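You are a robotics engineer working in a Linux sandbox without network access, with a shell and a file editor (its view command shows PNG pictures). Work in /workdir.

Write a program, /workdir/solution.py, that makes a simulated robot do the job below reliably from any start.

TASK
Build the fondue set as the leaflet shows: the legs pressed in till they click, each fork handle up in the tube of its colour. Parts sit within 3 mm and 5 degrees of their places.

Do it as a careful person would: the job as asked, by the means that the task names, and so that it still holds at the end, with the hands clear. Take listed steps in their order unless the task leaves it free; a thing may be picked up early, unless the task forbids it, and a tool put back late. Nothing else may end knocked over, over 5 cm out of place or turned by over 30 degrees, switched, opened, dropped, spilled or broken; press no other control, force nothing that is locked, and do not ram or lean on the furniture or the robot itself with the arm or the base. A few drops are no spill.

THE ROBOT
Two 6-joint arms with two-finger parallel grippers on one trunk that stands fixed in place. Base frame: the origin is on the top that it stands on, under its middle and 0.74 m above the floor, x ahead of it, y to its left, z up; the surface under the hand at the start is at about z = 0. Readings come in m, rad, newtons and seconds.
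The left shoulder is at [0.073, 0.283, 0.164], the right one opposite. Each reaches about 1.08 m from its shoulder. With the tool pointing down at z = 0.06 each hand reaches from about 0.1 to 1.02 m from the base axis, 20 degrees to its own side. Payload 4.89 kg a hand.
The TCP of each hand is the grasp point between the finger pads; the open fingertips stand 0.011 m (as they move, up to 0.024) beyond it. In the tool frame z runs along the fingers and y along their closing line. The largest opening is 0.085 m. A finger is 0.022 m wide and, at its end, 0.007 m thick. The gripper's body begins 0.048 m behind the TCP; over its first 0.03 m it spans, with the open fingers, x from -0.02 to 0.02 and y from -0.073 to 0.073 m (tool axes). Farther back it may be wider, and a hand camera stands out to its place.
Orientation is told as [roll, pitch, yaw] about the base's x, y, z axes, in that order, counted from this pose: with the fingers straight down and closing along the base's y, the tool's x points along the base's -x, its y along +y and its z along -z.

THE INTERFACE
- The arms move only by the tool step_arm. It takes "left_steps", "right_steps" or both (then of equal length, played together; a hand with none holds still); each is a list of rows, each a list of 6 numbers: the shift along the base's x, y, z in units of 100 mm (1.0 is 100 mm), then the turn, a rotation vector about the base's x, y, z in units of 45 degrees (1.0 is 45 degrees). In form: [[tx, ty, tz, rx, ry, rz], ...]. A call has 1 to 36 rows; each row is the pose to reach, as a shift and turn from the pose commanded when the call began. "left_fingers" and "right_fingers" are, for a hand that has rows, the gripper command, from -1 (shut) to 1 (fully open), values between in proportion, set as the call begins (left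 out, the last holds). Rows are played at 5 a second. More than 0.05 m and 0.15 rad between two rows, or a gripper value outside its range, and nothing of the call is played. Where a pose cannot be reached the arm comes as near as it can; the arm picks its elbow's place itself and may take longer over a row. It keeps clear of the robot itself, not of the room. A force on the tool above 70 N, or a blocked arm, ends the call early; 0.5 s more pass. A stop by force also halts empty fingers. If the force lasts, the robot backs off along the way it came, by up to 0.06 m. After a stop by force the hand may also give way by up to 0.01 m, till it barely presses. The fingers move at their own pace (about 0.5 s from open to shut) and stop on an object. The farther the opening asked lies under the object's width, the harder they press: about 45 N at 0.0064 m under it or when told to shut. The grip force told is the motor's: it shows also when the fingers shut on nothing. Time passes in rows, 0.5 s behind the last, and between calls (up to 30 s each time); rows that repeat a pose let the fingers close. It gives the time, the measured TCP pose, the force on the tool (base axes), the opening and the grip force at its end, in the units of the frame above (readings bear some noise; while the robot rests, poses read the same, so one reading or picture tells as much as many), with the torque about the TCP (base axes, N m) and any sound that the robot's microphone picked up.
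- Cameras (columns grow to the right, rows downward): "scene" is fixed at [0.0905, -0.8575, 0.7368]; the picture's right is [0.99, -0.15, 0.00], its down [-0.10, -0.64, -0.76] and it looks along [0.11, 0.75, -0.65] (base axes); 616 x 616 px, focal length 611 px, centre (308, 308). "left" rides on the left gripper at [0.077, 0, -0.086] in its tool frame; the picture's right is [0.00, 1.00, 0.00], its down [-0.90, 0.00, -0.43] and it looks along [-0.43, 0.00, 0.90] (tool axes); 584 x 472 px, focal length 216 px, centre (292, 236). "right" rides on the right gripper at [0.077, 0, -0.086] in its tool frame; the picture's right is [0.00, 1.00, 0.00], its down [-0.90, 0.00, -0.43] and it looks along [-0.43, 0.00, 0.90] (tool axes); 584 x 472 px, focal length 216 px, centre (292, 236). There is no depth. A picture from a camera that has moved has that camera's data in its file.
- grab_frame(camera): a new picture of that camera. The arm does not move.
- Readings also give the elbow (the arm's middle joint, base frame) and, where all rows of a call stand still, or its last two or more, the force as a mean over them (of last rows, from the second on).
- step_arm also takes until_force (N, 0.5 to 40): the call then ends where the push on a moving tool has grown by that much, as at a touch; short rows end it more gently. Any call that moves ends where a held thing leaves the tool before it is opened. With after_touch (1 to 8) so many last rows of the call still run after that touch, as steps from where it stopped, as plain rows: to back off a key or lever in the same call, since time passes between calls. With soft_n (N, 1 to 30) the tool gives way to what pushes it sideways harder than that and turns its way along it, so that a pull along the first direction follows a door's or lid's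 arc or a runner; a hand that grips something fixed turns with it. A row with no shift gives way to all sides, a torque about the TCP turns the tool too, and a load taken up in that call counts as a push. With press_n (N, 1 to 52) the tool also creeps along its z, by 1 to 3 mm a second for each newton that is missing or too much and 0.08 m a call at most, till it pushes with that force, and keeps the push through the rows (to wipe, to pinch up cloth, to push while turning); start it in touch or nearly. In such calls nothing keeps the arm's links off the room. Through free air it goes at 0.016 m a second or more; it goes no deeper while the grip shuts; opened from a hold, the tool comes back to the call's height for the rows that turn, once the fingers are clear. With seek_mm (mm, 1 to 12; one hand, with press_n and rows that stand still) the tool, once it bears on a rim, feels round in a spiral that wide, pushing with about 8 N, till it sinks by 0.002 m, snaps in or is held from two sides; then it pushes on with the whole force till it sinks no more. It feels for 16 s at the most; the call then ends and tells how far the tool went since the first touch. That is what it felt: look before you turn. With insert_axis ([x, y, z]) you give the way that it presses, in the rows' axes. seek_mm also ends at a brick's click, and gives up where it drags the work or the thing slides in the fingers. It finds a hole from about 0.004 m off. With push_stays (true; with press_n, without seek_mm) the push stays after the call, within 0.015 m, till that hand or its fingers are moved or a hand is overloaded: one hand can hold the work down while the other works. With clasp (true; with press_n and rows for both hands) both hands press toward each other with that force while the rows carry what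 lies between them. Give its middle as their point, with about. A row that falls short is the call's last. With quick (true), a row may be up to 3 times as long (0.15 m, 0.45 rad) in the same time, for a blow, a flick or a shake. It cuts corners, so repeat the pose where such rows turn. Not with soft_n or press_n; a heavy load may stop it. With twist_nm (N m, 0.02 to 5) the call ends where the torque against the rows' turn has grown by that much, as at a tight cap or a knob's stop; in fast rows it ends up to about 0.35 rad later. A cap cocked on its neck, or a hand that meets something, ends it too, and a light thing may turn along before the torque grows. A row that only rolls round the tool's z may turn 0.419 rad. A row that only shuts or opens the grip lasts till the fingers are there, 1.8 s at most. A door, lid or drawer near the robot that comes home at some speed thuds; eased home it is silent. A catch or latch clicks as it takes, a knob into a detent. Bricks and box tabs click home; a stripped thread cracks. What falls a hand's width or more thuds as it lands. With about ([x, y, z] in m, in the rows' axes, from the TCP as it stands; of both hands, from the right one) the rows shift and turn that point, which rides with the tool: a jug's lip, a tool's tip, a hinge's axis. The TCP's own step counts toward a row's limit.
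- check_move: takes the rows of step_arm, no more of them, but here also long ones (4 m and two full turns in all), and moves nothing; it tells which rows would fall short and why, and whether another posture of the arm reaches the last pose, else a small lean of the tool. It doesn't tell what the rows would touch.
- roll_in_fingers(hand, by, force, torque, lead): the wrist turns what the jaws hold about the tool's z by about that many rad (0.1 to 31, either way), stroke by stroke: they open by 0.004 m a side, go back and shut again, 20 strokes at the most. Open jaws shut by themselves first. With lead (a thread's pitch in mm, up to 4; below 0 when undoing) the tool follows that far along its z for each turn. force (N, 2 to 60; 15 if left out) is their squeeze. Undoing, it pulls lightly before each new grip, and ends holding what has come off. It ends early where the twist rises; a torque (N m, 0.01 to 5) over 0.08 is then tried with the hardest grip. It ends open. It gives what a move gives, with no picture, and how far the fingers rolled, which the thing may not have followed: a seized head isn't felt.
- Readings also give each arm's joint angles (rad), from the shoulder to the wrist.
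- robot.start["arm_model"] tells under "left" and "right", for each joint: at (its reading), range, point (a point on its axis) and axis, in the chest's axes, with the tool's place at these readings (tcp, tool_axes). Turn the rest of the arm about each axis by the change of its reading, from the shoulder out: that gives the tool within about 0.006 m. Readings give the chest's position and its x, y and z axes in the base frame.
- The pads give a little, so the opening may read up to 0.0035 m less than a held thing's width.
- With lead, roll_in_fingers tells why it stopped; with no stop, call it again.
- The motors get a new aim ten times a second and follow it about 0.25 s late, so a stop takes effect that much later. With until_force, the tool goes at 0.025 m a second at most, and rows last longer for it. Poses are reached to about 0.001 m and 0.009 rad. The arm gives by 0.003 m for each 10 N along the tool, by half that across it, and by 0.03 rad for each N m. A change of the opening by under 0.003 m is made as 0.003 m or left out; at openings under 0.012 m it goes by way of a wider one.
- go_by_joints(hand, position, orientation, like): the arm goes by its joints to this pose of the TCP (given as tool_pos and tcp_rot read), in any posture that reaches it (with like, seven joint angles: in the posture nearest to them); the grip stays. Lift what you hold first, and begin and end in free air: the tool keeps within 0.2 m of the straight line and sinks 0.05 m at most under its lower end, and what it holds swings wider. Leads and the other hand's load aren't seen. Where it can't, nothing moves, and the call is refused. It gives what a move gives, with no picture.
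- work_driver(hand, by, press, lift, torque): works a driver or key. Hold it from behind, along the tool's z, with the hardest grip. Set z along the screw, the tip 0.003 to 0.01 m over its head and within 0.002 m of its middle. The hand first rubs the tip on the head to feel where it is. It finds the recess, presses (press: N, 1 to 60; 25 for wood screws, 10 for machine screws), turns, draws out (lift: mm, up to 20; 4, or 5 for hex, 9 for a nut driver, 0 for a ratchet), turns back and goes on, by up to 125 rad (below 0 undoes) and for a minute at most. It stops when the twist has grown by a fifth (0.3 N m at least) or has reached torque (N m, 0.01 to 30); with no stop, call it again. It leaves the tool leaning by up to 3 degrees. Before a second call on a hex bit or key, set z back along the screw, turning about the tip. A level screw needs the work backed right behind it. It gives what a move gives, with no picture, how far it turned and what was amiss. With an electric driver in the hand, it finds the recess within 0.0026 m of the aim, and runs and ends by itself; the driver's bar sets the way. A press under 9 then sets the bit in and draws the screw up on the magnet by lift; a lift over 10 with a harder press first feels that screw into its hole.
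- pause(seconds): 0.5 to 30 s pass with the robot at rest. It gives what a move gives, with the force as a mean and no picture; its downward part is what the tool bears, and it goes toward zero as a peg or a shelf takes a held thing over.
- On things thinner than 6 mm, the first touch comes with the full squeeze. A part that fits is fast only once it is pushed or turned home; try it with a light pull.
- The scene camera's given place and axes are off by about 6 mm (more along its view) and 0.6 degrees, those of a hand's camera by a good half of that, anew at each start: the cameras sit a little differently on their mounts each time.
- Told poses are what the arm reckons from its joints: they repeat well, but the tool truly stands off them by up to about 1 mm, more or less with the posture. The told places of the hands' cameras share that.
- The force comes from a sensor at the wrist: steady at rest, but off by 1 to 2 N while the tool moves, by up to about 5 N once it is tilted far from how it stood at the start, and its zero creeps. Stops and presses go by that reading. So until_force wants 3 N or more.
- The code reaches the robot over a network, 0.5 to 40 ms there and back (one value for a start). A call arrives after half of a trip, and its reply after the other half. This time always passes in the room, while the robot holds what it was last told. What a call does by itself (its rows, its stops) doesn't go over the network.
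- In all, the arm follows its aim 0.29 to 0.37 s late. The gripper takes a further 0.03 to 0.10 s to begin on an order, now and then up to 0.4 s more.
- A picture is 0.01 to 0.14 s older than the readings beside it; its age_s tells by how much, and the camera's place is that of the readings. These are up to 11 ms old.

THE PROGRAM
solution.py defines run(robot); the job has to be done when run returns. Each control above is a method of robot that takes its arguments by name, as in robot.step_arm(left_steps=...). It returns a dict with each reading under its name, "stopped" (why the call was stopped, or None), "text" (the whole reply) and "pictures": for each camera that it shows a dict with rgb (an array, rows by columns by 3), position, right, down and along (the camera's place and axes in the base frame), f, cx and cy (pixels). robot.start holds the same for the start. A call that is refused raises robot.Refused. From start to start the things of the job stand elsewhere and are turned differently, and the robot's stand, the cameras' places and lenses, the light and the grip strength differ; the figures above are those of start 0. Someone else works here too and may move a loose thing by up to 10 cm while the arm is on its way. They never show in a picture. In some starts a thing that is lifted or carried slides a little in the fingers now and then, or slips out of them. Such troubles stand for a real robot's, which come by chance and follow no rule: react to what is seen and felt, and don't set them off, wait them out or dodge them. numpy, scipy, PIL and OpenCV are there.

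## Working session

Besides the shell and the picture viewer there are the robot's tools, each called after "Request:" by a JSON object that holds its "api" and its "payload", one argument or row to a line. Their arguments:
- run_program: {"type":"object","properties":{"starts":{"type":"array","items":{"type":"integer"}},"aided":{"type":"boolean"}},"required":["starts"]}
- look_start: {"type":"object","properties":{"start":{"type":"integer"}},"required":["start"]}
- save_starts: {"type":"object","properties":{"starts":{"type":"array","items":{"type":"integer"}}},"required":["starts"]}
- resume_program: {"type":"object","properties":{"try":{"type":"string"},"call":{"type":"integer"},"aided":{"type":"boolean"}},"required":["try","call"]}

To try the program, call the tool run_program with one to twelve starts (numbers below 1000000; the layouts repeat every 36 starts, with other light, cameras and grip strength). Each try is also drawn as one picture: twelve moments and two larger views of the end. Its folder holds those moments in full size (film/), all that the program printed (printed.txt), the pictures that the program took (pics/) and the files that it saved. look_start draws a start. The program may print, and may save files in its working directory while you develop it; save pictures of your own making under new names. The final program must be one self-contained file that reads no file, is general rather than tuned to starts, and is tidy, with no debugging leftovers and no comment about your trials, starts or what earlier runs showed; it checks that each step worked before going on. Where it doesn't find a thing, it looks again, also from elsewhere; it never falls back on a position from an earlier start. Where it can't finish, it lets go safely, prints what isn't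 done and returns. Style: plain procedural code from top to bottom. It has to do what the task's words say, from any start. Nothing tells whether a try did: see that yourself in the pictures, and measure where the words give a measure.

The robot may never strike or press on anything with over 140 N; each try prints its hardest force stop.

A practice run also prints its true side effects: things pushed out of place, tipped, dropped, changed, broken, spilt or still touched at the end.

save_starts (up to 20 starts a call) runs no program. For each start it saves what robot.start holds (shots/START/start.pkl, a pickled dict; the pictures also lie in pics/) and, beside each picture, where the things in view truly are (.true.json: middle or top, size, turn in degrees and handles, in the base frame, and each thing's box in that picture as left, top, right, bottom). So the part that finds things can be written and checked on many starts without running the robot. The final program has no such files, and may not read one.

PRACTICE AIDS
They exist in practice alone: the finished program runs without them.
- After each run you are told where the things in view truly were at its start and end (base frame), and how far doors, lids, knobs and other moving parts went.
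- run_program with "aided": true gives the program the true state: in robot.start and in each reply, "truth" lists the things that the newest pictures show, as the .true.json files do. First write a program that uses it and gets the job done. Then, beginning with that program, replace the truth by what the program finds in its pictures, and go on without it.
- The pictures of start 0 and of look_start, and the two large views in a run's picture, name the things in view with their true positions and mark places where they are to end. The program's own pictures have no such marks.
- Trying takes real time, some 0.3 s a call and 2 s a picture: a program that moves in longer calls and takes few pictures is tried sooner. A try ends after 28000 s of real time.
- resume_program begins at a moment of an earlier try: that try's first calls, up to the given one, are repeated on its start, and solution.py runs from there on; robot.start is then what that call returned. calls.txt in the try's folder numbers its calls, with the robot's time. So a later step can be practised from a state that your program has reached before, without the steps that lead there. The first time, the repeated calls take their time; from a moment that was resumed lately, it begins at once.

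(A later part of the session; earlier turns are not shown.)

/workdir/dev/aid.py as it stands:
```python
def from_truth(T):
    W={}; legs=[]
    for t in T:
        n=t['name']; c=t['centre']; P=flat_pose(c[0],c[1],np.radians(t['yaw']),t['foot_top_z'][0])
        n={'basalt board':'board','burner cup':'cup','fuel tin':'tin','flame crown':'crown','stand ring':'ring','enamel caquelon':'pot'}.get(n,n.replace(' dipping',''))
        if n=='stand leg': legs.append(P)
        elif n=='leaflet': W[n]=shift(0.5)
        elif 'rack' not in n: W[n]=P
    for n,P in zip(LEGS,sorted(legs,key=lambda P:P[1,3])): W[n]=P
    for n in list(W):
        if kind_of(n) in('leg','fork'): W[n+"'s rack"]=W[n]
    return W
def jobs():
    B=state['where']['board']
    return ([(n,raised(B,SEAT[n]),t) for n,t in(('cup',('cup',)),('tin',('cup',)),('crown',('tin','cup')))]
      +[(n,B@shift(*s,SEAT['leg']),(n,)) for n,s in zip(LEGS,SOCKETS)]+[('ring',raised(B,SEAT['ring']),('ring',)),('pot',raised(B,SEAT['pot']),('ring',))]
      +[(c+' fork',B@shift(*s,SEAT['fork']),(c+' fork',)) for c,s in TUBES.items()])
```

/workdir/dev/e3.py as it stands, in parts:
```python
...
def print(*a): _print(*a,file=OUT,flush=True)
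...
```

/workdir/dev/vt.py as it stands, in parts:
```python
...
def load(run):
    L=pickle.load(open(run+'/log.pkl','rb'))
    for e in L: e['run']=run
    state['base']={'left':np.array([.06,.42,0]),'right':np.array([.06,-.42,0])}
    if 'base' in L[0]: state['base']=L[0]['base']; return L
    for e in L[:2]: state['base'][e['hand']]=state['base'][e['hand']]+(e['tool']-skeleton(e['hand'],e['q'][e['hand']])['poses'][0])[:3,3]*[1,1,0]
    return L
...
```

```bash
cd /workdir && cat dev/n.sh dev/vt.py dev/ed.py dev/s.py; ls; ls tries 2>/dev/null | tail -20
```

```text
#!/bin/sh
# n.sh RUN START from to : notes, compact
sed -n "${3:-1},${4:-9999}p" /workdir/runs/$(printf %03d $(expr $1 + 0))_start$2/notes.txt | grep -v "look_round\|draw_back\|  find [^b]" | sed 's/{[a-z]*_fingers:[-0-9.]*}//; s/{until_force:[0-9]*}//; s/ (left hand)//; s/ (right hand)//; s/: the force on the tool changed.*//; s/ tilt 0$//; s/^ *//; s/, / /g' | cut -c1-${W:-170}
import glob,pickle,sys,time,os
from scipy.optimize import least_squares
src=''.join(open(f).read() for f in sorted(glob.glob('/workdir/dev/src/[1-6]*.py')))
exec(src); exec(open('/workdir/dev/aid.py').read())
np.set_printoptions(precision=2,suppress=True,linewidth=200)
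def load(run):
    L=pickle.load(open(run+'/log.pkl','rb'))
    for e in L: e['run']=run
    state['base']={'left':np.array([.06,.42,0]),'right':np.array([.06,-.42,0])}
    if 'base' in L[0]: state['base']=L[0]['base']; return L
    for e in L[:2]: state['base'][e['hand']]=state['base'][e['hand']]+(e['tool']-skeleton(e['hand'],e['q'][e['hand']])['poses'][0])[:3,3]*[1,1,0]
    return L
def view_of(e):
    p=dict(e['pic']); p['rgb']=cv2.imread(e['run']+'/'+e['file'])[:,:,::-1]; v=make_view(e['hand'],p,e['tool'],e['gap'],e['q']); v['rgb']=p['rgb']; return v
RUNS=sorted(glob.glob('/workdir/runs/00[56]_*'))
def calibrate_run(run,force=False):
    f=run+'/mount.pkl'
    if os.path.exists(f) and not force: state['mount']=pickle.load(open(f,'rb')); return
    L=load(run); state['mount']={h:np.eye(4) for h in HANDS}; B=from_truth(L[0]['truth']+L[1]['truth']+L[4]['truth'])['board']
    for h in HANDS:
        V=[view_of(e) for e in L if e['tag']=='calib' and e['hand']==h]
        if not V: continue
        P=fit(V,OUTLINES['board'],B,[.005,.005,0,0,0,.03],reaches=(8,6,4,3,2,1.5,1.5),mount_slack=.003)
        m=state['mount'][h]
        print(run[-8:],h,len(V),'board',(P-B)[:2,3]*1000,round(np.degrees(wrapped(yaw_of(P)-yaw_of(B))),2),'mount',m[:3,3]*1000,np.degrees(Rotation.from_matrix(m[:3,:3]).as_rotvec()),np.array([agreement(v,OUTLINES['board'],P)[0][0] for v in V]))
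    pickle.dump(state['mount'],open(f,'wb'))
def overlay(v,items,box=None,z=3,mask=False):
    im=np.ascontiguousarray(v['rgb'][:,:,::-1]).copy()
    if mask: M=v['sight']<9; im[M]=im[M]//2+np.array([0,70,0],np.uint8)
    im=cv2.resize(im,None,fx=z,fy=z,interpolation=cv2.INTER_CUBIC); pts=[]
    for o,P in items:
        _,_,px,_,sh=project(v,o,P); pts+=list(px[:,sh].T)
        for q in px[:,sh].T: cv2.circle(im,tuple(int(x) for x in np.round((q+.5)*z-.5)),1,(255,0,255),-1)
    if box:
        c=(np.min(pts,0)+np.max(pts,0))/2*z if pts else np.array([292,236])*z
        return cv2.getRectSubPix(im,box,(float(c[0]),float(c[1])))
    return im
def sheet(T,cols):
    T=list(T)
    while len(T)%cols: T.append(T[0]*0)
    cv2.imwrite('/tmp/f.jpg',np.vstack([np.hstack(T[i:i+cols]) for i in range(0,len(T),cols)]),[1,90])
def stats(items,groups,reach=2.5):
    """items: (view,pose,mount); groups: name->rows"""
    for n,rows in groups.items():
        rows=rows.astype(np.float32); E=[];J=[];A=[];N=0
        for v,P,m in items:
            state['mount']=m
            pts,nr,er,st,_=edge_errors(v,rows,P,reach); sh=project(v,rows,P)[4].sum(); N+=sh
            loc=nr@(inverse(P)@camera_of(v))[:3,:3].T
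            if len(er): E+=list(er); J+=list(np.c_[np.linalg.norm(loc[:,:2],axis=1),loc[:,2]]/1000)
            if sh>3: A.append(agreement(v,rows,P)[0][0])
        E=np.array(E);J=np.array(J)
        if len(E)>5:
            r=least_squares(lambda x:np.r_[E-J@x,.3*x[1]],[0,0],loss='cauchy',f_scale=.4)
            print(f"{n:20s} n={N:5d} fnd={len(E)/N:.2f} bias={np.median(E):5.2f}px dr={r.x[0]:5.2f} dz={r.x[1]:5.2f} mad={np.median(abs(r.fun)):.2f} agree={np.mean(A):.2f} p10={np.percentile(A,10):.2f}")
def true_pose(e,name,near=None):
    W=from_truth(e['truth']); k=kind_of(name)
    C=[P for n,P in W.items() if n==name or k=='leg' and kind_of(n)=='leg']
    return min(C,key=lambda P:apart(P,e['tool'])) if C else None
def triples(kind):
    for r in RUNS:
        calibrate_run(r); L=load(r)
        for i,e in enumerate(L[:-3]):
            if e['tag'].startswith('pick') and kind_of(e['tag'])==kind and L[i+1]['tag'].startswith('at') and L[i+2]['tag'].startswith('lifted') and not (r.endswith('start1') and i>53):
                n=e['tag'][5:]; P=true_pose(L[i+1],n)
                if P is not None: yield n,P,L[i:i+5]
def sub(f,a,b,n=1):
    f='/workdir/dev/src/'+f if '/' not in f else f
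    s=open(f).read(); assert s.count(a)>=1,(f,a); open(f,'w').write(s.replace(a,b) if n==0 else s.replace(a,b,n))
def func(f,name,new):
    import re
    f='/workdir/dev/src/'+f if '/' not in f else f
    s=open(f).read(); a=s.index('def '+name+'('); m=re.search(r'\n\n\n|\n\n\Z|\n\Z',s[a:]); 
    s=s[:a]+new.strip('\n')+s[a+m.start():] if new.strip() else s[:a]+s[a+m.end():]
    open(f,'w').write(s)
def within(f,name,a,b):
    f='/workdir/dev/src/'+f if '/' not in f else f
    s=open(f).read(); i=s.index('def '+name+'('); j=(s+'\n\n\n').index('\n\n\n',i); assert a in s[i:j],(name,a); open(f,'w').write(s[:i]+s[i:j].replace(a,b)+s[j:])
"""s.py RUN [START..]: one-line-per-event summary of debug runs"""
import sys,glob,re
for d in sorted(glob.glob(f'/workdir/runs/{int(sys.argv[1]):03d}_start*'),key=lambda d:int(d.split('start')[-1])):
    if len(sys.argv)>2 and d.split('start')[-1] not in sys.argv[2:]: continue
    out=[]; last=''; n=t=''; prev=None; checked=False
    for i,l in enumerate(open(d+'/notes.txt'),1):
        m=re.match(r'\s+#(\d+) \S+ . t=([\d.]+)',l)
        if m: n,t=m.groups()
        if l.startswith('>>> install'):
            m=re.match(r'>>> install \[(.*?) (left|right) <.*? l([\d.]+)>',l); tl=round(180-float(m[3])); at=i; name=m[1]; checked=False
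            tag=f"|{m[1].split()[0][:3]}:{m[2][0]}{tl or ''}"
            if tag!=prev: out.append(tag)
            prev=tag
        elif l.startswith('  check_place'): checked=True
        elif l.startswith('  grip'): checked=False
        elif l.startswith('<<< install') and 'True' not in l: out.append('t' if checked and 'fork' in name else f'FAIL@{at}')
        elif l.startswith('>>> survey'): out.append(f'S@{i}')
        elif l.startswith('  find_things'): out.append('r')
        elif l.startswith('<<< calibrate') and 'True' not in l: out.append('CALFAIL')
        elif 'SLID' in l and 'held_pose pot' not in l:
            v=[abs(float(x)) for x in re.search(r'SLID \[(.*?)\]',l)[1].split(',')]
            if max(v)>2: out.append('slid%.0f@%d'%(max(v),i))
        elif 'seek_mm' in l: out.append(f'seek@{i}')
        elif 'left the tool' in l: out.append(f'SLIP@{i}')
        elif l.startswith('DROPPED'): out.append('DROP'+l.split('<')[0].split()[-1][0]+f'@{i}')
        elif l.startswith('  inspected'): out.append('i'+l.split('[')[1][:4])
        elif l.startswith('  choose_stopover'): out.append('nostop' if 'None' in l[-22:] and '<' not in l else 'stopover')
        elif 'thud' in l: out.append('thud')
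        elif 'REFUSED' in l or 'Traceback' in l: out.append(l.strip()[:60]+f'@{i}')
        elif m and 'stopped' in l and ('force on the tool change' not in l or not re.search(r' (lower|rise):',l)): out.append(f'STOP@{i}')
        elif m and 'short' in l: out.append(f'short@{i}')
        elif l.startswith('  board') and 'False' in l: out.append(f'noboard@{i}')
        elif l.startswith(('  locate','  top')):
            e=re.search(r'ERR (\S+) (\S+)',l)
            if l.rstrip().endswith('None'): out.append(f'none@{i}')
            elif e and max(abs(float(e[1])),abs(float(e[2])))>2.5: out.append(f'err{e[1]},{e[2]}@{i}')
        elif l.startswith('FINAL'): out.append('\n    '+l.strip())
        elif l.startswith('cpu'): last=l[:9]
    print(d.split('start')[-1],f'n={n} t={t}',last,' '.join(out).replace(' |','|').replace(' t t',' tt').replace('t t','tt'),open(d+'/printed.txt').read().strip()[-90:].replace('\n',' '))
__pycache__
dev
pics
runs
shots
solution.py
start0
```

```bash
cd /workdir && python3 dev/s.py 36 | cut -c1-900; grep -n "DROPPED" runs/036_start*/notes.txt | cut -c1-140
```

```text
1 n=673 t=1867.4 cpu 903.3 S@1 r|thi:r|fir:l|sec:l|rin:l slid6@152|pot:l24 seek@188|blu:l12 thud DROPc@213 FAIL@200 S@220 r i0.83 nostop|yel:l12 thud DROPc@262 FAIL@249 S@269 r i0.83 nostop stopover|yel:l90 STOP@300 FAIL@297 nostop stopover FAIL@309 S@328 r nostop|yel:l62 err3.7,3.7@376 t nostop|yel:l nostop|red:l12 DROPc@403 FAIL@390 S@410 r i0 <2 i0 <2 i0 <2 nostop|red:l none@447 FAIL@446 S@450 r i0.02 i0 <2 i0.01 r i0.03 i0.00 i1.50 r i0.00 i0 <2 i0 <2 r i0 <2 i0 <3 i0.07 nostop|gre:l12 thud DROPc@582 FAIL@569 S@589 r i0 <2 i0 <2 i0 <2 i0 <2 i0 <2 i0 <2 r i0 <1 i0 <1 i0 <2 i0 <2 i0 <2 i0 <2 r i0.25 i0 <- i0 <- i0 <2 r i0 <2 i0 <2 i0 <- nostop S@735 r i0.14 i0 <2 i0 <2 Traceback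 (most recent call last):@772 
    FINAL cup 248.9/0 cro 348.9/0 rin 0.0/0 caq 1.4/0/y1 gre 390.5/90 blu 88.3/90 yel 5.1/3 red 4.5/3 tin 302.8/0 sto 1082.0/0 tub 1069.7/0 EXCEPTION RuntimeError('cap')
3 n=369 t=785.0 cpu 153.7 S@1 r|fir:r|thi:r|sec:l|rin:l|pot:r|yel:l thud DROPc@211 FAIL@198 S@218 r i0.76 nostop|blu:l DROPc@257 FAIL@244 S@264 r STOP@283 i0.65 nostop nostop|gre:l12 thud DROPc@333 thud FAIL@320 S@340 r i0.74 nostop|gre:l62 nostop|red:l DROPc@408 FAIL@395 S@415 r nostop nostop S@451 r nostop S@468 r nostop 
    FINAL cup 348.7/0 tin 171.7/0 cro 434.2/0 rin 0.0/0 caq 1.4/0/y0 gre 4.3/3 blu 0.6/0 yel 109.7/90 red 4.2/3 Not done; these parts are not in place: red fork, green fork, yellow fork
5 n=337 t=625.4 cpu 59.39 S@1 r|fir:r|thi:l12 seek@94|sec:l12|rin:l|pot:r|yel:l thud DROPc@212 FAIL@198 S@219 r|blu:l DROPc@270 FAIL@256 S@277 r i0.19 i0.17 i0.11|gre:l12 thud DROPc@339 FAIL@326 S@346 r|gre:l|red:l DROPc@394 FAIL@381 S@401 r err-2.3,3.0@424 
    FINAL cup 209.8/0 tin 339.1/0 cro 429.8/0 rin 0.0/0 caq 0.0/0/y1 gre 4.2/3 blu 5.5/3 yel 5.1/3 red 3.7/3 Not done; these parts are not in place: red fork, green fork, blue fork, yellow fork
7 n=461 t=911.5 cpu 108.5 S@1 r|sec:r|thi:r|fir:l|rin:l|pot:r|red:l thud DROPc@213 thud FAIL@200 S@220 r i0.61|red:l46|gre:l12 thud DROPc@291 FAIL@277 S@298 r i0.67 stopover STOP@322 stopover|gre:l90 STOP@330 FAIL@327 S@345 r|gre:l54 err0.7,-2.8@367 none@370 FAIL@366 S@375 r i0.75|gre:l62 noboard@415 noboard@420 noboard@425 FAIL@401 S@436 r|gre:l54|blu:l12 DROPc@498 FAIL@485 S@505 r|blu:l|yel:l thud DROPc@554 FAIL@541 S@561 r 
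    FINAL cup 239.0/0 tin 416.6/0 cro 322.7/0 rin 1.0/0 caq 2.2/0/y-1 gre 4.4/3 blu 4.4/3 yel 4.3/3 red 4.3/3 Not done; these parts are not in place: red fork, green fork, blue fork, yellow fork
9 n=447 t=917.5 cpu 118.6 S@1 r|sec:l seek@60|thi:l|fir:r|rin:l|pot:r|red:l thud DROPc@216 thud FAIL@203 S@223 r i0.82 stopover|red:l90 STOP@253 FAIL@250 stopover FAIL@261 S@278 r|red:r46|blu:l DROPc@341 FAIL@328 S@348 r|gre:l thud DROPc@398 thud FAIL@385 S@405 r i0.73|gre:r46 err2.9,0.2@453|yel:l thud DROPc@472 FAIL@459 S@479 r i0.69|yel:l46 noboard@520 noboard@528 noboard@536 FAIL@504 S@544 r|yel:r 
    FINAL cup 225.4/0 tin 220.4/0 cro 336.9/0 rin 0.0/0 caq 1.0/0/y0 gre 3.4/3 blu 5.3/4 yel 5.0/3 red 3.5/3 Not done; these parts are not in place: red fork, green fork, blue fork, yellow fork
11 n=506 t=1101.5 cpu 161.6 S@1 r CALFAIL S@34 r|fir:r|thi:l|sec:l|rin:r SLIP@188 FAIL@180 S@193 r i0.84|rin:l|pot:r|yel:l thud DROPc@294 thud FAIL@281 S@301 r i0.82|yel:l54|gre:l thud DROPc@369 FAIL@356 S@376 r i0.11 i0.03 i0.23 i0.64 stopover|gre:l90 FAIL@424 S@442 r|gre:l46 short@466 FAIL@463|gre:l38|blu:l thud DROPc@516 thud FAIL@503 S@523 r i0.84|blu:l54 err-2.4,-2.8@572 t|blu:l|red:l thud DROPc@600 FAIL@586 S@607 r 
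    FINAL cup 361.5/0 tin 275.0/0 cro 177.3/0 rin 1.0/0 caq 1.0/0/y-1 gre 4.6/3 blu 5.5/4 yel 3.6/3 red 2.2/1 Not done; these parts are not in place: green fork, blue fork, yellow fork
runs/036_start1/notes.txt:213:DROPPED blue fork carry <228.7 -19.6 279.9 y122.0 l169.0>
runs/036_start1/notes.txt:262:DROPPED yellow fork carry <155.7 -23.7 279.9 y106.3 l168.2>
runs/036_start1/notes.txt:403:DROPPED red fork carry <172.1 -330.3 279.8 y108.0 l169.7>
runs/036_start1/notes.txt:582:DROPPED green fork carry <239.2 -42.4 370.3 y-176.8 l174.7>
runs/036_start11/notes.txt:294:DROPPED yellow fork carry <431.0 109.9 280.4 y168.7 l179.9>
runs/036_start11/notes.txt:369:DROPPED green fork carry <152.5 -0.3 280.1 y123.0 l179.8>
runs/036_start11/notes.txt:516:DROPPED blue fork carry <450.7 66.3 280.1 y156.6 l179.8>
runs/036_start11/notes.txt:600:DROPPED red fork carry <69.7 -161.7 392.6 y108.3 l179.7>
runs/036_start3/notes.txt:211:DROPPED yellow fork carry <491.6 160.6 430.5 y171.1 l179.7>
runs/036_start3/notes.txt:257:DROPPED blue fork carry <435.4 -160.7 280.2 y140.9 l179.9>
runs/036_start3/notes.txt:333:DROPPED green fork carry <295.3 77.4 279.4 y152.0 l167.9>
runs/036_start3/notes.txt:408:DROPPED red fork carry <250.3 -88.3 279.9 y125.8 l179.8>
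runs/036_start5/notes.txt:212:DROPPED yellow fork carry <434.7 54.9 280.4 y155.1 l179.9>
runs/036_start5/notes.txt:270:DROPPED blue fork carry <291.5 44.2 334.6 y140.2 l180.0>
runs/036_start5/notes.txt:339:DROPPED green fork carry <413.3 221.1 279.8 y170.6 l168.0>
runs/036_start5/notes.txt:394:DROPPED red fork carry <239.0 222.3 280.8 y170.4 l179.8>
runs/036_start7/notes.txt:213:DROPPED red fork carry <478.9 21.3 280.0 y154.3 l179.9>
runs/036_start7/notes.txt:291:DROPPED green fork carry <480.1 120.9 429.6 y-166.7 l171.2>
runs/036_start7/notes.txt:498:DROPPED blue fork carry <269.7 67.4 280.1 y133.8 l167.8>
runs/036_start7/notes.txt:554:DROPPED yellow fork carry <230.2 -72.4 280.1 y118.6 l179.8>
runs/036_start9/notes.txt:216:DROPPED red fork carry <324.3 -80.7 280.5 y139.6 l179.9>
runs/036_start9/notes.txt:341:DROPPED blue fork carry <87.4 -41.8 280.4 y122.3 l179.8>
runs/036_start9/notes.txt:398:DROPPED green fork carry <409.6 -32.0 280.3 y144.6 l179.9>
runs/036_start9/notes.txt:472:DROPPED yellow fork carry <138.6 10.1 320.5 y124.2 l179.9>
```

```bash
cd /workdir && W=200 sh dev/n.sh 36 1 400 470; echo; grep -n "find red" runs/036_start1/notes.txt | cut -c1-120
```

```text
lift_out [red fork left] -> True  
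#301 carry:1654 l t=736.3 p=[0.2037 -0.2983 0.2803] F=[0.7 0.2 -0.3] g=0.0127  
#302 carry:1654 l t=737.4 p=[0.1723 -0.3305 0.2793] F=[0.1 1.3 -0.1] g=0.0265  
DROPPED red fork carry <172.1 -330.3 279.8 y108.0 l169.7>
#303 carry:1654 l t=738.6 p=[0.1724 -0.3304 0.2795] F=[0.2 1.2 0.1] g=0.0265  
#304 carry:1654 l t=740.1 p=[0.1724 -0.33 0.3092] F=[0.8 0.6 -0.5] g=0.0  
#305 let_go:1554 l t=741.8 p=[0.1724 -0.33 0.3105] F=[0.7 0.5 0.0] g=0.042  
#306 rise:497 l t=743.5 p=[0.1723 -0.33 0.3794] F=[0.0 0.7 -1.2] g=0.042  
put [red fork left <36.2 0.0 170.3 y-149.7 l169.7>] -> False  
<<< install  -> False  
>>> survey [[red fork green fork blue fork yellow fork]]
find board [0.3118 <124.9 -192.7 0.0 y93.1 l0.0>]
find blue fork [0.7682 <240.5 50.0 5.9 y-157.9 l89.3>]
find_things [[v89 v90 v91 v92 v93 v94]] -> [red fork]  (3.4s)
fallen red fork [[0.5419 <211.5 -272.6 9.8 y120.4 l4.0>] [0.5192 <218.8 -220.7 20.7 y89.9 l25.4>] [0.5158 <230.1 -133.9 152.2 y-97.4 l82.9>]] ERR 1.5 -3.8 -7.0 tilt 4 (17.7s)
inspected red fork [0 <214.5 -261.2 11.0 y120.7 l8.3>] ERR -1.3 -3.0 -6.4 tilt 4
inspected red fork [0 <227.2 -213.2 17.1 y89.9 l22.2>] ERR 15.6 92.8 -6.3 tilt 4
inspected red fork [0 <230.1 -133.9 152.2 y-97.4 l82.9>] ERR 4.7 46.2 54.6 tilt 4
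<<< survey  -> None  (23.6s)
choose_stopover [blue fork] -> [None None]  (15.1s)
#337 attempt:1808 r t=843.8 p=[0.2047 -0.792 0.4205] F=[0.0 0.3 -1.0] g=0.0853  
#338 attempt:1808 r t=846.6 p=[-0.0841 -0.9372 0.4205] F=[-0.5 -0.1 -0.6] g=0.0853  
#339 attempt:1808 l t=849.5 p=[0.239 -0.0182 0.3602] F=[-0.1 0.5 -1.3] g=0.0853  
#340 attempt:1808 l t=852.4 p=[0.2321 -0.1357 0.2518] F=[0.2 -0.3 -0.9] g=0.0848  
>>> install [red fork left <0.0 0.0 174.2 y120.0 l180.0> None]
locate red fork v102 None
grip [red fork left <0.0 0.0 174.2 y120.0 l180.0> v102] -> None  
<<< install  -> False  
>>> survey [[red fork green fork blue fork yellow fork]]
find board [0.2787 <124.9 -192.7 0.0 y93.1 l0.0>]
find blue fork [0.756 <240.5 50.0 5.9 y-157.9 l89.3>]
find_things [[v103 v104 v105 v106 v107 v108]] -> [red fork]  (4.2s)
fallen red fork [[0.5459 <123.1 -64.3 218.6 y90.0 l132.4>] [0.4649 <214.8 -266.9 22.9 y0.0 l3.3>] [0.449 <237.6 -86.3 143.8 y90.1 l111.6>]] ERR -100.7 139.5 47.1 tilt 4 (14.7s)

16:  find red fork [0.7212 <304.0 264.0 8.0 y0.0 l0.0>]
234:  find red fork [0.6626 <304.0 264.0 8.0 y0.0 l0.0>]
282:  find red fork [0.6963 <304.0 264.0 8.0 y0.0 l0.0>]
341:  find red fork [0.6957 <304.0 264.0 8.0 y0.0 l0.0>]
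423:  find red fork [0.3628 <232.0 -136.0 8.0 y0.0 l0.0>]
463:  find red fork [0.242 <156.0 -776.0 8.0 y0.0 l0.0>]
492:  find red fork [0.2205 <208.0 -304.0 8.0 y0.0 l0.0>]
520:  find red fork [0.2194 <136.0 416.0 8.0 y0.0 l0.0>]
547:  find red fork [0.21 <136.0 416.0 8.0 y0.0 l0.0>]
602:  find red fork [0.2115 <172.0 -760.0 8.0 y0.0 l0.0>]
642:  find red fork [0.2068 <124.0 432.0 8.0 y0.0 l0.0>]
682:  find red fork [0.2143 <136.0 408.0 8.0 y0.0 l0.0>]
715:  find red fork [0.2155 <300.0 692.0 8.0 y0.0 l0.0>]
748:  find red fork [0.2447 <280.0 536.0 8.0 y0.0 l0.0>]
```

```bash
cd /workdir && W=200 sh dev/n.sh 36 3 255 320; grep -n "find blue" runs/036_start3/notes.txt | cut -c1-120
```

```text
#196 carry:1654 l t=390.1 p=[0.4572 -0.1213 0.2801] F=[0.1 0.4 0.0] g=0.0128  
#197 carry:1654 l t=391.2 p=[0.4355 -0.1608 0.2802] F=[0.1 0.3 0.3] g=0.0264  
DROPPED blue fork carry <435.4 -160.7 280.2 y140.9 l179.9>
#198 carry:1654 l t=392.5 p=[0.4357 -0.1606 0.2802] F=[0.0 0.3 0.3] g=0.0264  
#199 carry:1654 l t=393.9 p=[0.4356 -0.1605 0.3098] F=[0.1 0.3 -0.1] g=0.0  
#200 let_go:1554 l t=395.8 p=[0.4356 -0.1605 0.3098] F=[0.2 0.1 0.1] g=0.042  
#201 rise:497 l t=397.4 p=[0.4356 -0.1605 0.3802] F=[0.0 0.3 -0.3] g=0.042  
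put [blue fork left <1.0 -0.0 174.2 y-150.2 l179.9>] -> False  
<<< install  -> False  
>>> survey [[red fork green fork blue fork yellow fork]]
find board [0.4495 <364.4 -33.2 0.0 y-9.1 l0.0>]
find blue fork [0.2234 <4.0 12.0 8.0 y0.0 l0.0>]
find_things [[v59 v60 v61 v62 v63 v64]] -> [cup blue fork]  (1.4s)
fallen blue fork [[0.3222 <459.2 -102.2 0.3 y-119.6 l3.8>] [0.3109 <459.3 -123.2 15.2 y60.1 l4.3>] [0.2987 <477.0 -65.5 10.7 y-119.8 l21.5>]] ERR 0.5 7.7 -16.4 tilt 4 (23.0s)
inspected blue fork [0.6509 <456.8 -121.9 16.2 y-119.7 l3.4>] ERR -0.4 -0.6 -0.5 tilt 3
<<< survey  -> None  (25.9s)
choose_stopover [yellow fork] -> [None None]  (5.1s)
#221 attempt:1808 r t=469.8 p=[0.4387 -0.4837 0.3598] F=[0.2 0.3 1.0] g=0.0848 
#222 attempt:1808 l t=474.4 p=[0.4544 -0.1123 0.2603] F=[0.2 0.0 0.5] g=0.0852 
>>> install [blue fork left <0.0 0.0 174.2 y-135.0 l180.0> None]
locate blue fork v67 score 0.82 <457.2 -121.5 16.4 y-119.6 l3.1> ERR 0.1 -0.6 -0.2 tilt 3
#224 grip:1595 l t=476.1 p=[0.4546 -0.1121 0.2503] F=[-0.1 0.1 0.6] g=0.042 
#225 grip:1596 l t=479.5 p=[0.4554 -0.112 0.1905] F=[0.3 0.0 0.5] g=0.042 
locate blue fork v68 score 0.86 <457.2 -121.1 15.8 y-119.6 l2.9> ERR 0.2 -0.5 -0.8 tilt 3
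#227 grip:1606 l t=481.6 p=[0.4555 -0.1121 0.1907] F=[0.1 -0.6 1.1] g=0.0128 
#229 grip:1621 l t=483.0 p=[0.4555 -0.1121 0.1907] F=[-0.1 -0.5 1.3] g=0.0128 
grip [blue fork left <0.0 0.0 174.2 y-135.0 l180.0> v67] -> <-0.0 0.0 175.1 y-135.0 l180.0>  
#230 lift_out:1631 l t=485.2 p=[0.4553 -0.1121 0.2205] F=[0.3 0.1 -0.1] g=0.0128 
#231 lift_out:1635 l t=486.7 p=[0.4552 -0.1122 0.2607] F=[0.4 0.0 0.0] g=0.0128 
lift_out [blue fork left] -> True  
#232 carry:1654 l t=488.8 p=[0.4563 -0.1206 0.2809] F=[0.0 0.1 0.3] g=0.0128 
held_pose blue fork v70 score 0.79 -> 0.79  <456.0 -121.5 105.8 y-84.6 l0.3> ERR 0.3 -0.1 -0.7 tilt 1
board v70 True score 0.55 share 0.36 ERR 0.3 -1.3 -0.3 yaw -0.1
#234 put:1693 l t=491.0 p=[0.4578 -0.1219 0.2511] F=[0.2 0.1 0.4] g=0.0128 
held_pose blue fork v71 score 0.67 -> 0.67  <457.6 -122.8 76.0 y-84.1 l0.3> ERR 0.8 0.6 -0.5 tilt 1
board v71 True score 0.43 share 0.30 ERR 0.3 -0.8 -0.3 yaw -0.1
#236 put:1693 l t=492.3 p=[0.4571 -0.1213 0.2512] F=[0.1 0.0 0.3] g=0.0128 
#237 lower:1662 l t=499.1 p=[0.4576 -0.1216 0.1908] F=[0.1 -0.1 0.9] g=0.0128  ['stopped in row 32
lower [blue fork left <457.4 -121.3 191.1 y140.9 l180.0>] -> True  
put [blue fork left <-0.0 0.0 175.1 y-135.0 l180.0>] -> True  
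#238 let_go:1554 l t=500.8 p=[0.4575 -0.1216 0.1908] F=[0.1 -0.1 0.3] g=0.0424 
#239 rise:497 l t=502.5 p=[0.4575 -0.1217 0.2607] F=[0.3 -0.2 0.1] g=0.0424 
board v72 True score 0.44 share 0.32 ERR 0.2 -1.1 -0.3 yaw -0.1
locate blue fork v72 score 0.82 <457.5 -121.7 16.0 y-9.1 l0.4> ERR -0.0 -0.2 -0.5
check_place [blue fork v72] -> True  
<<< install  -> True  (1.0s)
choose_stopover [yellow fork] -> [None None]  (4.7s)
#241 attempt:1808 l t=512.2 p=[0.2719 0.4557 0.2513] F=[1.0 0.2 0.5] g=0.0852 
>>> install [green fork left <0.0 0.0 173.7 y-135.0 l168.0> None]
18:  find blue fork [0.7139 <320.0 424.0 8.0 y0.0 l0.0>]
233:  find blue fork [0.7212 <320.0 424.0 8.0 y0.0 l0.0>]
279:  find blue fork [0.2234 <4.0 12.0 8.0 y0.0 l0.0>]
```

```bash
cd /workdir && grep -n "board" runs/036_start1/notes.txt | sed -n '1,200p' | awk -F: '$1>215 && $1<480' | cut -c1-110; W=180 sh dev/n.sh 36 1 285 330
```

```text
230:  find board [0.3876 <124.1 -192.7 0.0 y93.1 l0.0>]
278:  find board [0.3863 <124.1 -192.7 0.0 y93.1 l0.0>]
337:  find board [0.3898 <124.1 -192.7 0.0 y93.1 l0.0>]
365:  board v81 True score 0.21 share 0.16 ERR 0.9 0.7 -0.3 yaw 0.1 tilt 0
368:  board v82 True score 0.39 share 0.30 ERR 0.6 0.1 -0.3 yaw 0.1 tilt 0
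375:  board v83 True score 0.31 share 0.25 ERR 0.2 0.7 -0.3 yaw 0.1 tilt 0
383:  board v84 True score 0.45 share 0.37 ERR 0.9 -0.7 -0.3 yaw 0.1 tilt 0
419:  find board [0.3118 <124.9 -192.7 0.0 y93.1 l0.0>]
459:  find board [0.2787 <124.9 -192.7 0.0 y93.1 l0.0>]
find_things [[v58 v59 v60 v61 v62 v63]] -> [yellow fork]  
fallen yellow fork [[0.7526 <226.8 -33.6 8.8 y-169.7 l89.6>] [0.6063 <208.5 -6.5 70.5 y22.2 l116.2>] [0.5003 <206.9 -35.2 13.6 y10.2 l92.3>]] ERR 1.6 -0.2 2.4 tilt 90 (19.2s)
inspected yellow fork [0.8326 <226.1 -33.6 7.7 y-169.9 l89.5>] ERR 0.9 -0.0 1.5 tilt 90
<<< survey  -> None  (21.9s)
choose_stopover [blue fork] -> [None None]  (16.3s)
choose_stopover [yellow fork] -> [[left <-19.2 0.0 61.0 y180.0 l90.0> [None arr]] <390.0 -22.5 6.5 y90.0 l90.0>]  
#227 attempt:1808 l t=521.0 p=[0.1664 -0.0431 0.0973] F=[0.1 -0.1 -1.0] g=0.0853  
>>> install [yellow fork left <-19.2 0.0 61.0 y180.0 l90.0> <390.0 -22.5 6.5 y90.0 l90.0>]
locate yellow fork v67 score 0.85 <226.6 -34.1 7.4 y-169.7 l89.6> ERR 1.4 -0.4 1.1 tilt 90
#229 grip:1595 l t=522.6 p=[0.1666 -0.0443 0.0869] F=[-0.1 0.0 -0.6] g=0.022  
#230 grip:1596 l t=525.1 p=[0.1667 -0.0442 0.0499] F=[0.0 0.6 -0.3] g=0.022  ['stopped in row 10
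locate yellow fork v68 score 0.70 <226.7 -33.8 7.4 y-169.7 l89.7> ERR 1.6 -0.4 0.9 tilt 90
#232 let_go:1554 l t=527.0 p=[0.1667 -0.0442 0.0499] F=[-0.1 0.1 -1.1] g=0.042  
#233 rise:497 l t=528.7 p=[0.1669 -0.0443 0.1203] F=[0.1 0.3 -2.2] g=0.042  
grip [yellow fork left <-19.2 0.0 61.0 y180.0 l90.0> v67] -> None  
<<< install  -> False  
choose_stopover [blue fork] -> [None None]  (19.3s)
choose_stopover [yellow fork] -> [[left <-19.2 0.0 19.0 y180.0 l90.0> [None arr]] <320.0 -22.5 6.5 y90.0 l90.0>]  
#234 attempt:1808 l t=550.9 p=[0.2083 -0.0374 0.0966] F=[-0.7 0.4 -0.8] g=0.0853  
>>> install [yellow fork left <-19.2 0.0 19.0 y180.0 l90.0> <320.0 -22.5 6.5 y90.0 l90.0>]
locate yellow fork v69 score 0.77 <226.8 -34.4 7.4 y-169.6 l89.7> ERR 1.7 -0.9 0.9 tilt 90
#236 grip:1595 l t=551.9 p=[0.208 -0.0375 0.0864] F=[-0.2 0.6 -1.5] g=0.0225  
#237 grip:1596 l t=555.4 p=[0.2084 -0.0375 0.0265] F=[-0.2 0.3 0.2] g=0.0225  
locate yellow fork v70 score 0.35 <226.8 -34.2 7.6 y-169.4 l89.8> ERR 1.6 -0.8 1.0 tilt 90
#239 grip:1606 l t=557.2 p=[0.2084 -0.0374 0.0266] F=[0.0 0.8 0.0] g=0.0065  
#241 grip:1621 l t=558.6 p=[0.2084 -0.0374 0.0266] F=[0.0 1.0 0.0] g=0.0065  
grip [yellow fork left <-19.2 0.0 19.0 y180.0 l90.0> v69] -> <18.8 0.0 18.9 y69.3 l90.0>  
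#242 lift_out:1631 l t=560.9 p=[0.2081 -0.0374 0.0568] F=[0.1 0.4 -2.0] g=0.0065  
#243 lift_out:1635 l t=562.4 p=[0.2082 -0.0376 0.0967] F=[-0.1 -0.1 -1.8] g=0.0065  
lift_out [yellow fork left] -> True  
#244 carry:1654 l t=566.1 p=[0.2435 -0.0304 0.2652] F=[0.2 0.0 -1.1] g=0.0065  
#245 carry:1654 l t=569.8 p=[0.2896 -0.0157 0.2654] F=[-0.6 0.0 -1.5] g=0.0065  
#246 carry:1654 l t=573.2 p=[0.3199 -0.004 0.1154] F=[-0.2 0.4 -0.5] g=0.0065  
#247 lower:1662 l t=580.4 p=[0.3203 -0.0041 0.0241] F=[0.6 0.5 -0.6] g=0.0065  ['stopped in row 33
lower [yellow fork left <320.0 -3.8 25.4 y-90.0 l179.9>] -> True  
#248 let_go:1554 l t=582.1 p=[0.3203 -0.0041 0.0241] F=[0.6 0.5 -1.5] g=0.042  
#249 rise:497 l t=583.8 p=[0.3201 -0.0037 0.0938] F=[0.3 0.8 -1.6] g=0.042  
<<< install  -> False  
>>> survey [[red fork green fork blue fork yellow fork]]
```

```bash
cd /workdir && cat > /tmp/t1.py <<'E'
exec(open('/workdir/dev/vt.py').read())
L=load('/workdir/runs/036_start1')
last=None
for i,e in enumerate(L):
    for t in e['truth']:
        if t['name']=='basalt board':
            s=(np.round(t['centre'],3).tolist(),round(t['yaw']))
            if s!=last: print(i,e['tag'],s); last=s
E
OPENBLAS_NUM_THREADS=1 python3 /tmp/t1.py; cat dev/pl.py | head -40; cat dev/aid.py | head -40
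```

```text
0 look_round:1432  ([0.124, -0.192, 0.036], 93)
89 look_round:1432 red fork ([0.126, -0.183, 0.036], 96)
90 look_round:1432 red fork ([0.126, -0.182, 0.036], 96)
95 look_round:1432 red fork ([0.128, -0.18, 0.036], 97)
125 look_round:1432 red fork ([0.128, -0.18, 0.036], 98)
126 look_round:1432 red fork ([0.129, -0.179, 0.036], 98)
"""exec: planning state from the last logged picture of a run"""
import glob,pickle,sys,time
for f in sorted(glob.glob('/workdir/dev/src/*.py')): exec(compile(open(f).read(),f,'exec'))
np.set_printoptions(precision=3,suppress=True,linewidth=200)
def from_log(run,k=-1):
    e=pickle.load(open(f'/workdir/runs/{run}/log.pkl','rb'))[k]; state.clear()
    state.update(base=e['base'],where=dict(e['where']),aboard=dict(e['aboard']),done=set(e["aboard"]),calibrated=set(HANDS),slipped={},fallen=set(e['fallen']),held=(),placings=[],tried={n:[] for n in PARTS},missed={n:[] for n in PARTS},mount=e['mount'])
    state['aim']={h:skeleton(h,e['q'][h])['poses'][0] for h in HANDS}
    state['reading']={h+'_finger_gap':.085 for h in HANDS}
    return e
def from_truth(T):
    W={}; legs=[]
    for t in T:
        n=t['name']; c=t['centre']; P=flat_pose(c[0],c[1],np.radians(t['yaw']),t['foot_top_z'][0])
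        n={'basalt board':'board','burner cup':'cup','fuel tin':'tin','flame crown':'crown','stand ring':'ring','enamel caquelon':'pot'}.get(n,n.replace(' dipping',''))
        if n=='stand leg': legs.append(P)
        elif n=='leaflet': W[n]=shift(0.5)
        elif 'rack' not in n: W[n]=P
    for n,P in zip(LEGS,sorted(legs,key=lambda P:P[1,3])): W[n]=P
    for n in list(W):
        if kind_of(n) in('leg','fork'): W[n+"'s rack"]=W[n]
    return W
def jobs():
    B=state['where']['board']
    return ([(n,raised(B,SEAT[n]),t) for n,t in(('cup',('cup',)),('tin',('cup',)),('crown',('tin','cup')))]
      +[(n,B@shift(*s,SEAT['leg']),(n,)) for n,s in zip(LEGS,SOCKETS)]+[('ring',raised(B,SEAT['ring']),('ring',)),('pot',raised(B,SEAT['pot']),('ring',))]
      +[(c+' fork',B@shift(*s,SEAT['fork']),(c+' fork',)) for c,s in TUBES.items()])
```

```bash
cd /workdir && cat > /tmp/t2.py <<'E'
import glob,pickle,numpy as np
seen={}
for r in sorted(glob.glob('/workdir/runs/0*_start*')):
    s=int(r.split('start')[-1])%36
    if s in seen: continue
    try: L=pickle.load(open(r+'/log.pkl','rb'))
    except Exception: continue
    T={}
    for e in L[:12]:
        for t in e['truth']: T.setdefault(t['name'],t)
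    if 'leaflet' in T:
        far=max(t['centre'][0]+max(t['size'][:2])/2 for n,t in T.items() if n not in('leaflet',) and t['centre'][0]<.8 and abs(t['centre'][1])<.9 and t['centre'][2]>-.01)
        seen[s]=1; t=T['leaflet']; print(r[-12:],np.round(t['centre'],3),np.round(t['size'],3),t['yaw'],t['tilt'],'far %.3f'%far)
print(T['leaflet'])
E
python3 /tmp/t2.py
```

```text
/004_start16 [ 0.646 -0.163  0.133] [0.42  0.193 0.265] -88.0 0 far 0.490
s/006_start0 [ 0.596 -0.134  0.133] [0.42  0.193 0.265] -86.0 0 far 0.519
s/006_start1 [ 0.629 -0.135  0.133] [0.42  0.193 0.265] -92.0 0 far 0.491
/006_start13 [ 0.633 -0.095  0.133] [0.42  0.193 0.265] -90.0 0 far 0.505
s/006_start2 [0.633 0.04  0.133] [0.42  0.193 0.265] -96.0 0 far 0.521
s/006_start4 [0.648 0.165 0.133] [0.42  0.193 0.265] -87.0 0 far 0.471
s/006_start9 [ 0.647 -0.003  0.133] [0.42  0.193 0.265] -88.0 0 far 0.543
/008_start41 [0.615 0.195 0.133] [0.42  0.193 0.265] -82.0 0 far 0.478
/008_start44 [0.644 0.089 0.133] [0.42  0.193 0.265] -86.0 0 far 0.505
/008_start46 [0.652 0.106 0.133] [0.42  0.193 0.265] -91.0 0 far 0.517
/010_start39 [ 0.627 -0.056  0.133] [0.42  0.193 0.265] -91.0 0 far 0.502
/018_start42 [0.656 0.068 0.133] [0.42  0.193 0.265] -92.0 0 far 0.514
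/020_start43 [ 0.646 -0.044  0.133] [0.42  0.193 0.265] -90.0 0 far 0.508
/021_start47 [ 0.646 -0.054  0.133] [0.42  0.193 0.265] -94.0 0 far 0.515
/022_start48 [0.652 0.23  0.133] [0.42  0.193 0.265] -88.0 0 far 0.515
/022_start50 [0.625 0.078 0.133] [0.42  0.193 0.265] -91.0 0 far 0.524
/022_start51 [ 0.618 -0.099  0.133] [0.42  0.193 0.265] -90.0 0 far 0.502
/022_start53 [ 0.658 -0.057  0.133] [0.42  0.193 0.265] -89.0 0 far 0.503
/023_start54 [ 0.648 -0.033  0.133] [0.42  0.193 0.265] -92.0 0 far 0.497
/025_start55 [ 0.647 -0.017  0.133] [0.42  0.193 0.265] -90.0 0 far 0.537
/035_start25 [0.605 0.087 0.133] [0.42  0.193 0.265] -86.0 0 far 0.506
{'name': 'leaflet', 'centre': [0.605, 0.087, 0.133], 'size': [0.42, 0.193, 0.265], 'yaw': -86.0, 'tilt': 0, 'foot_top_z': [0.0, 0.265]}
```

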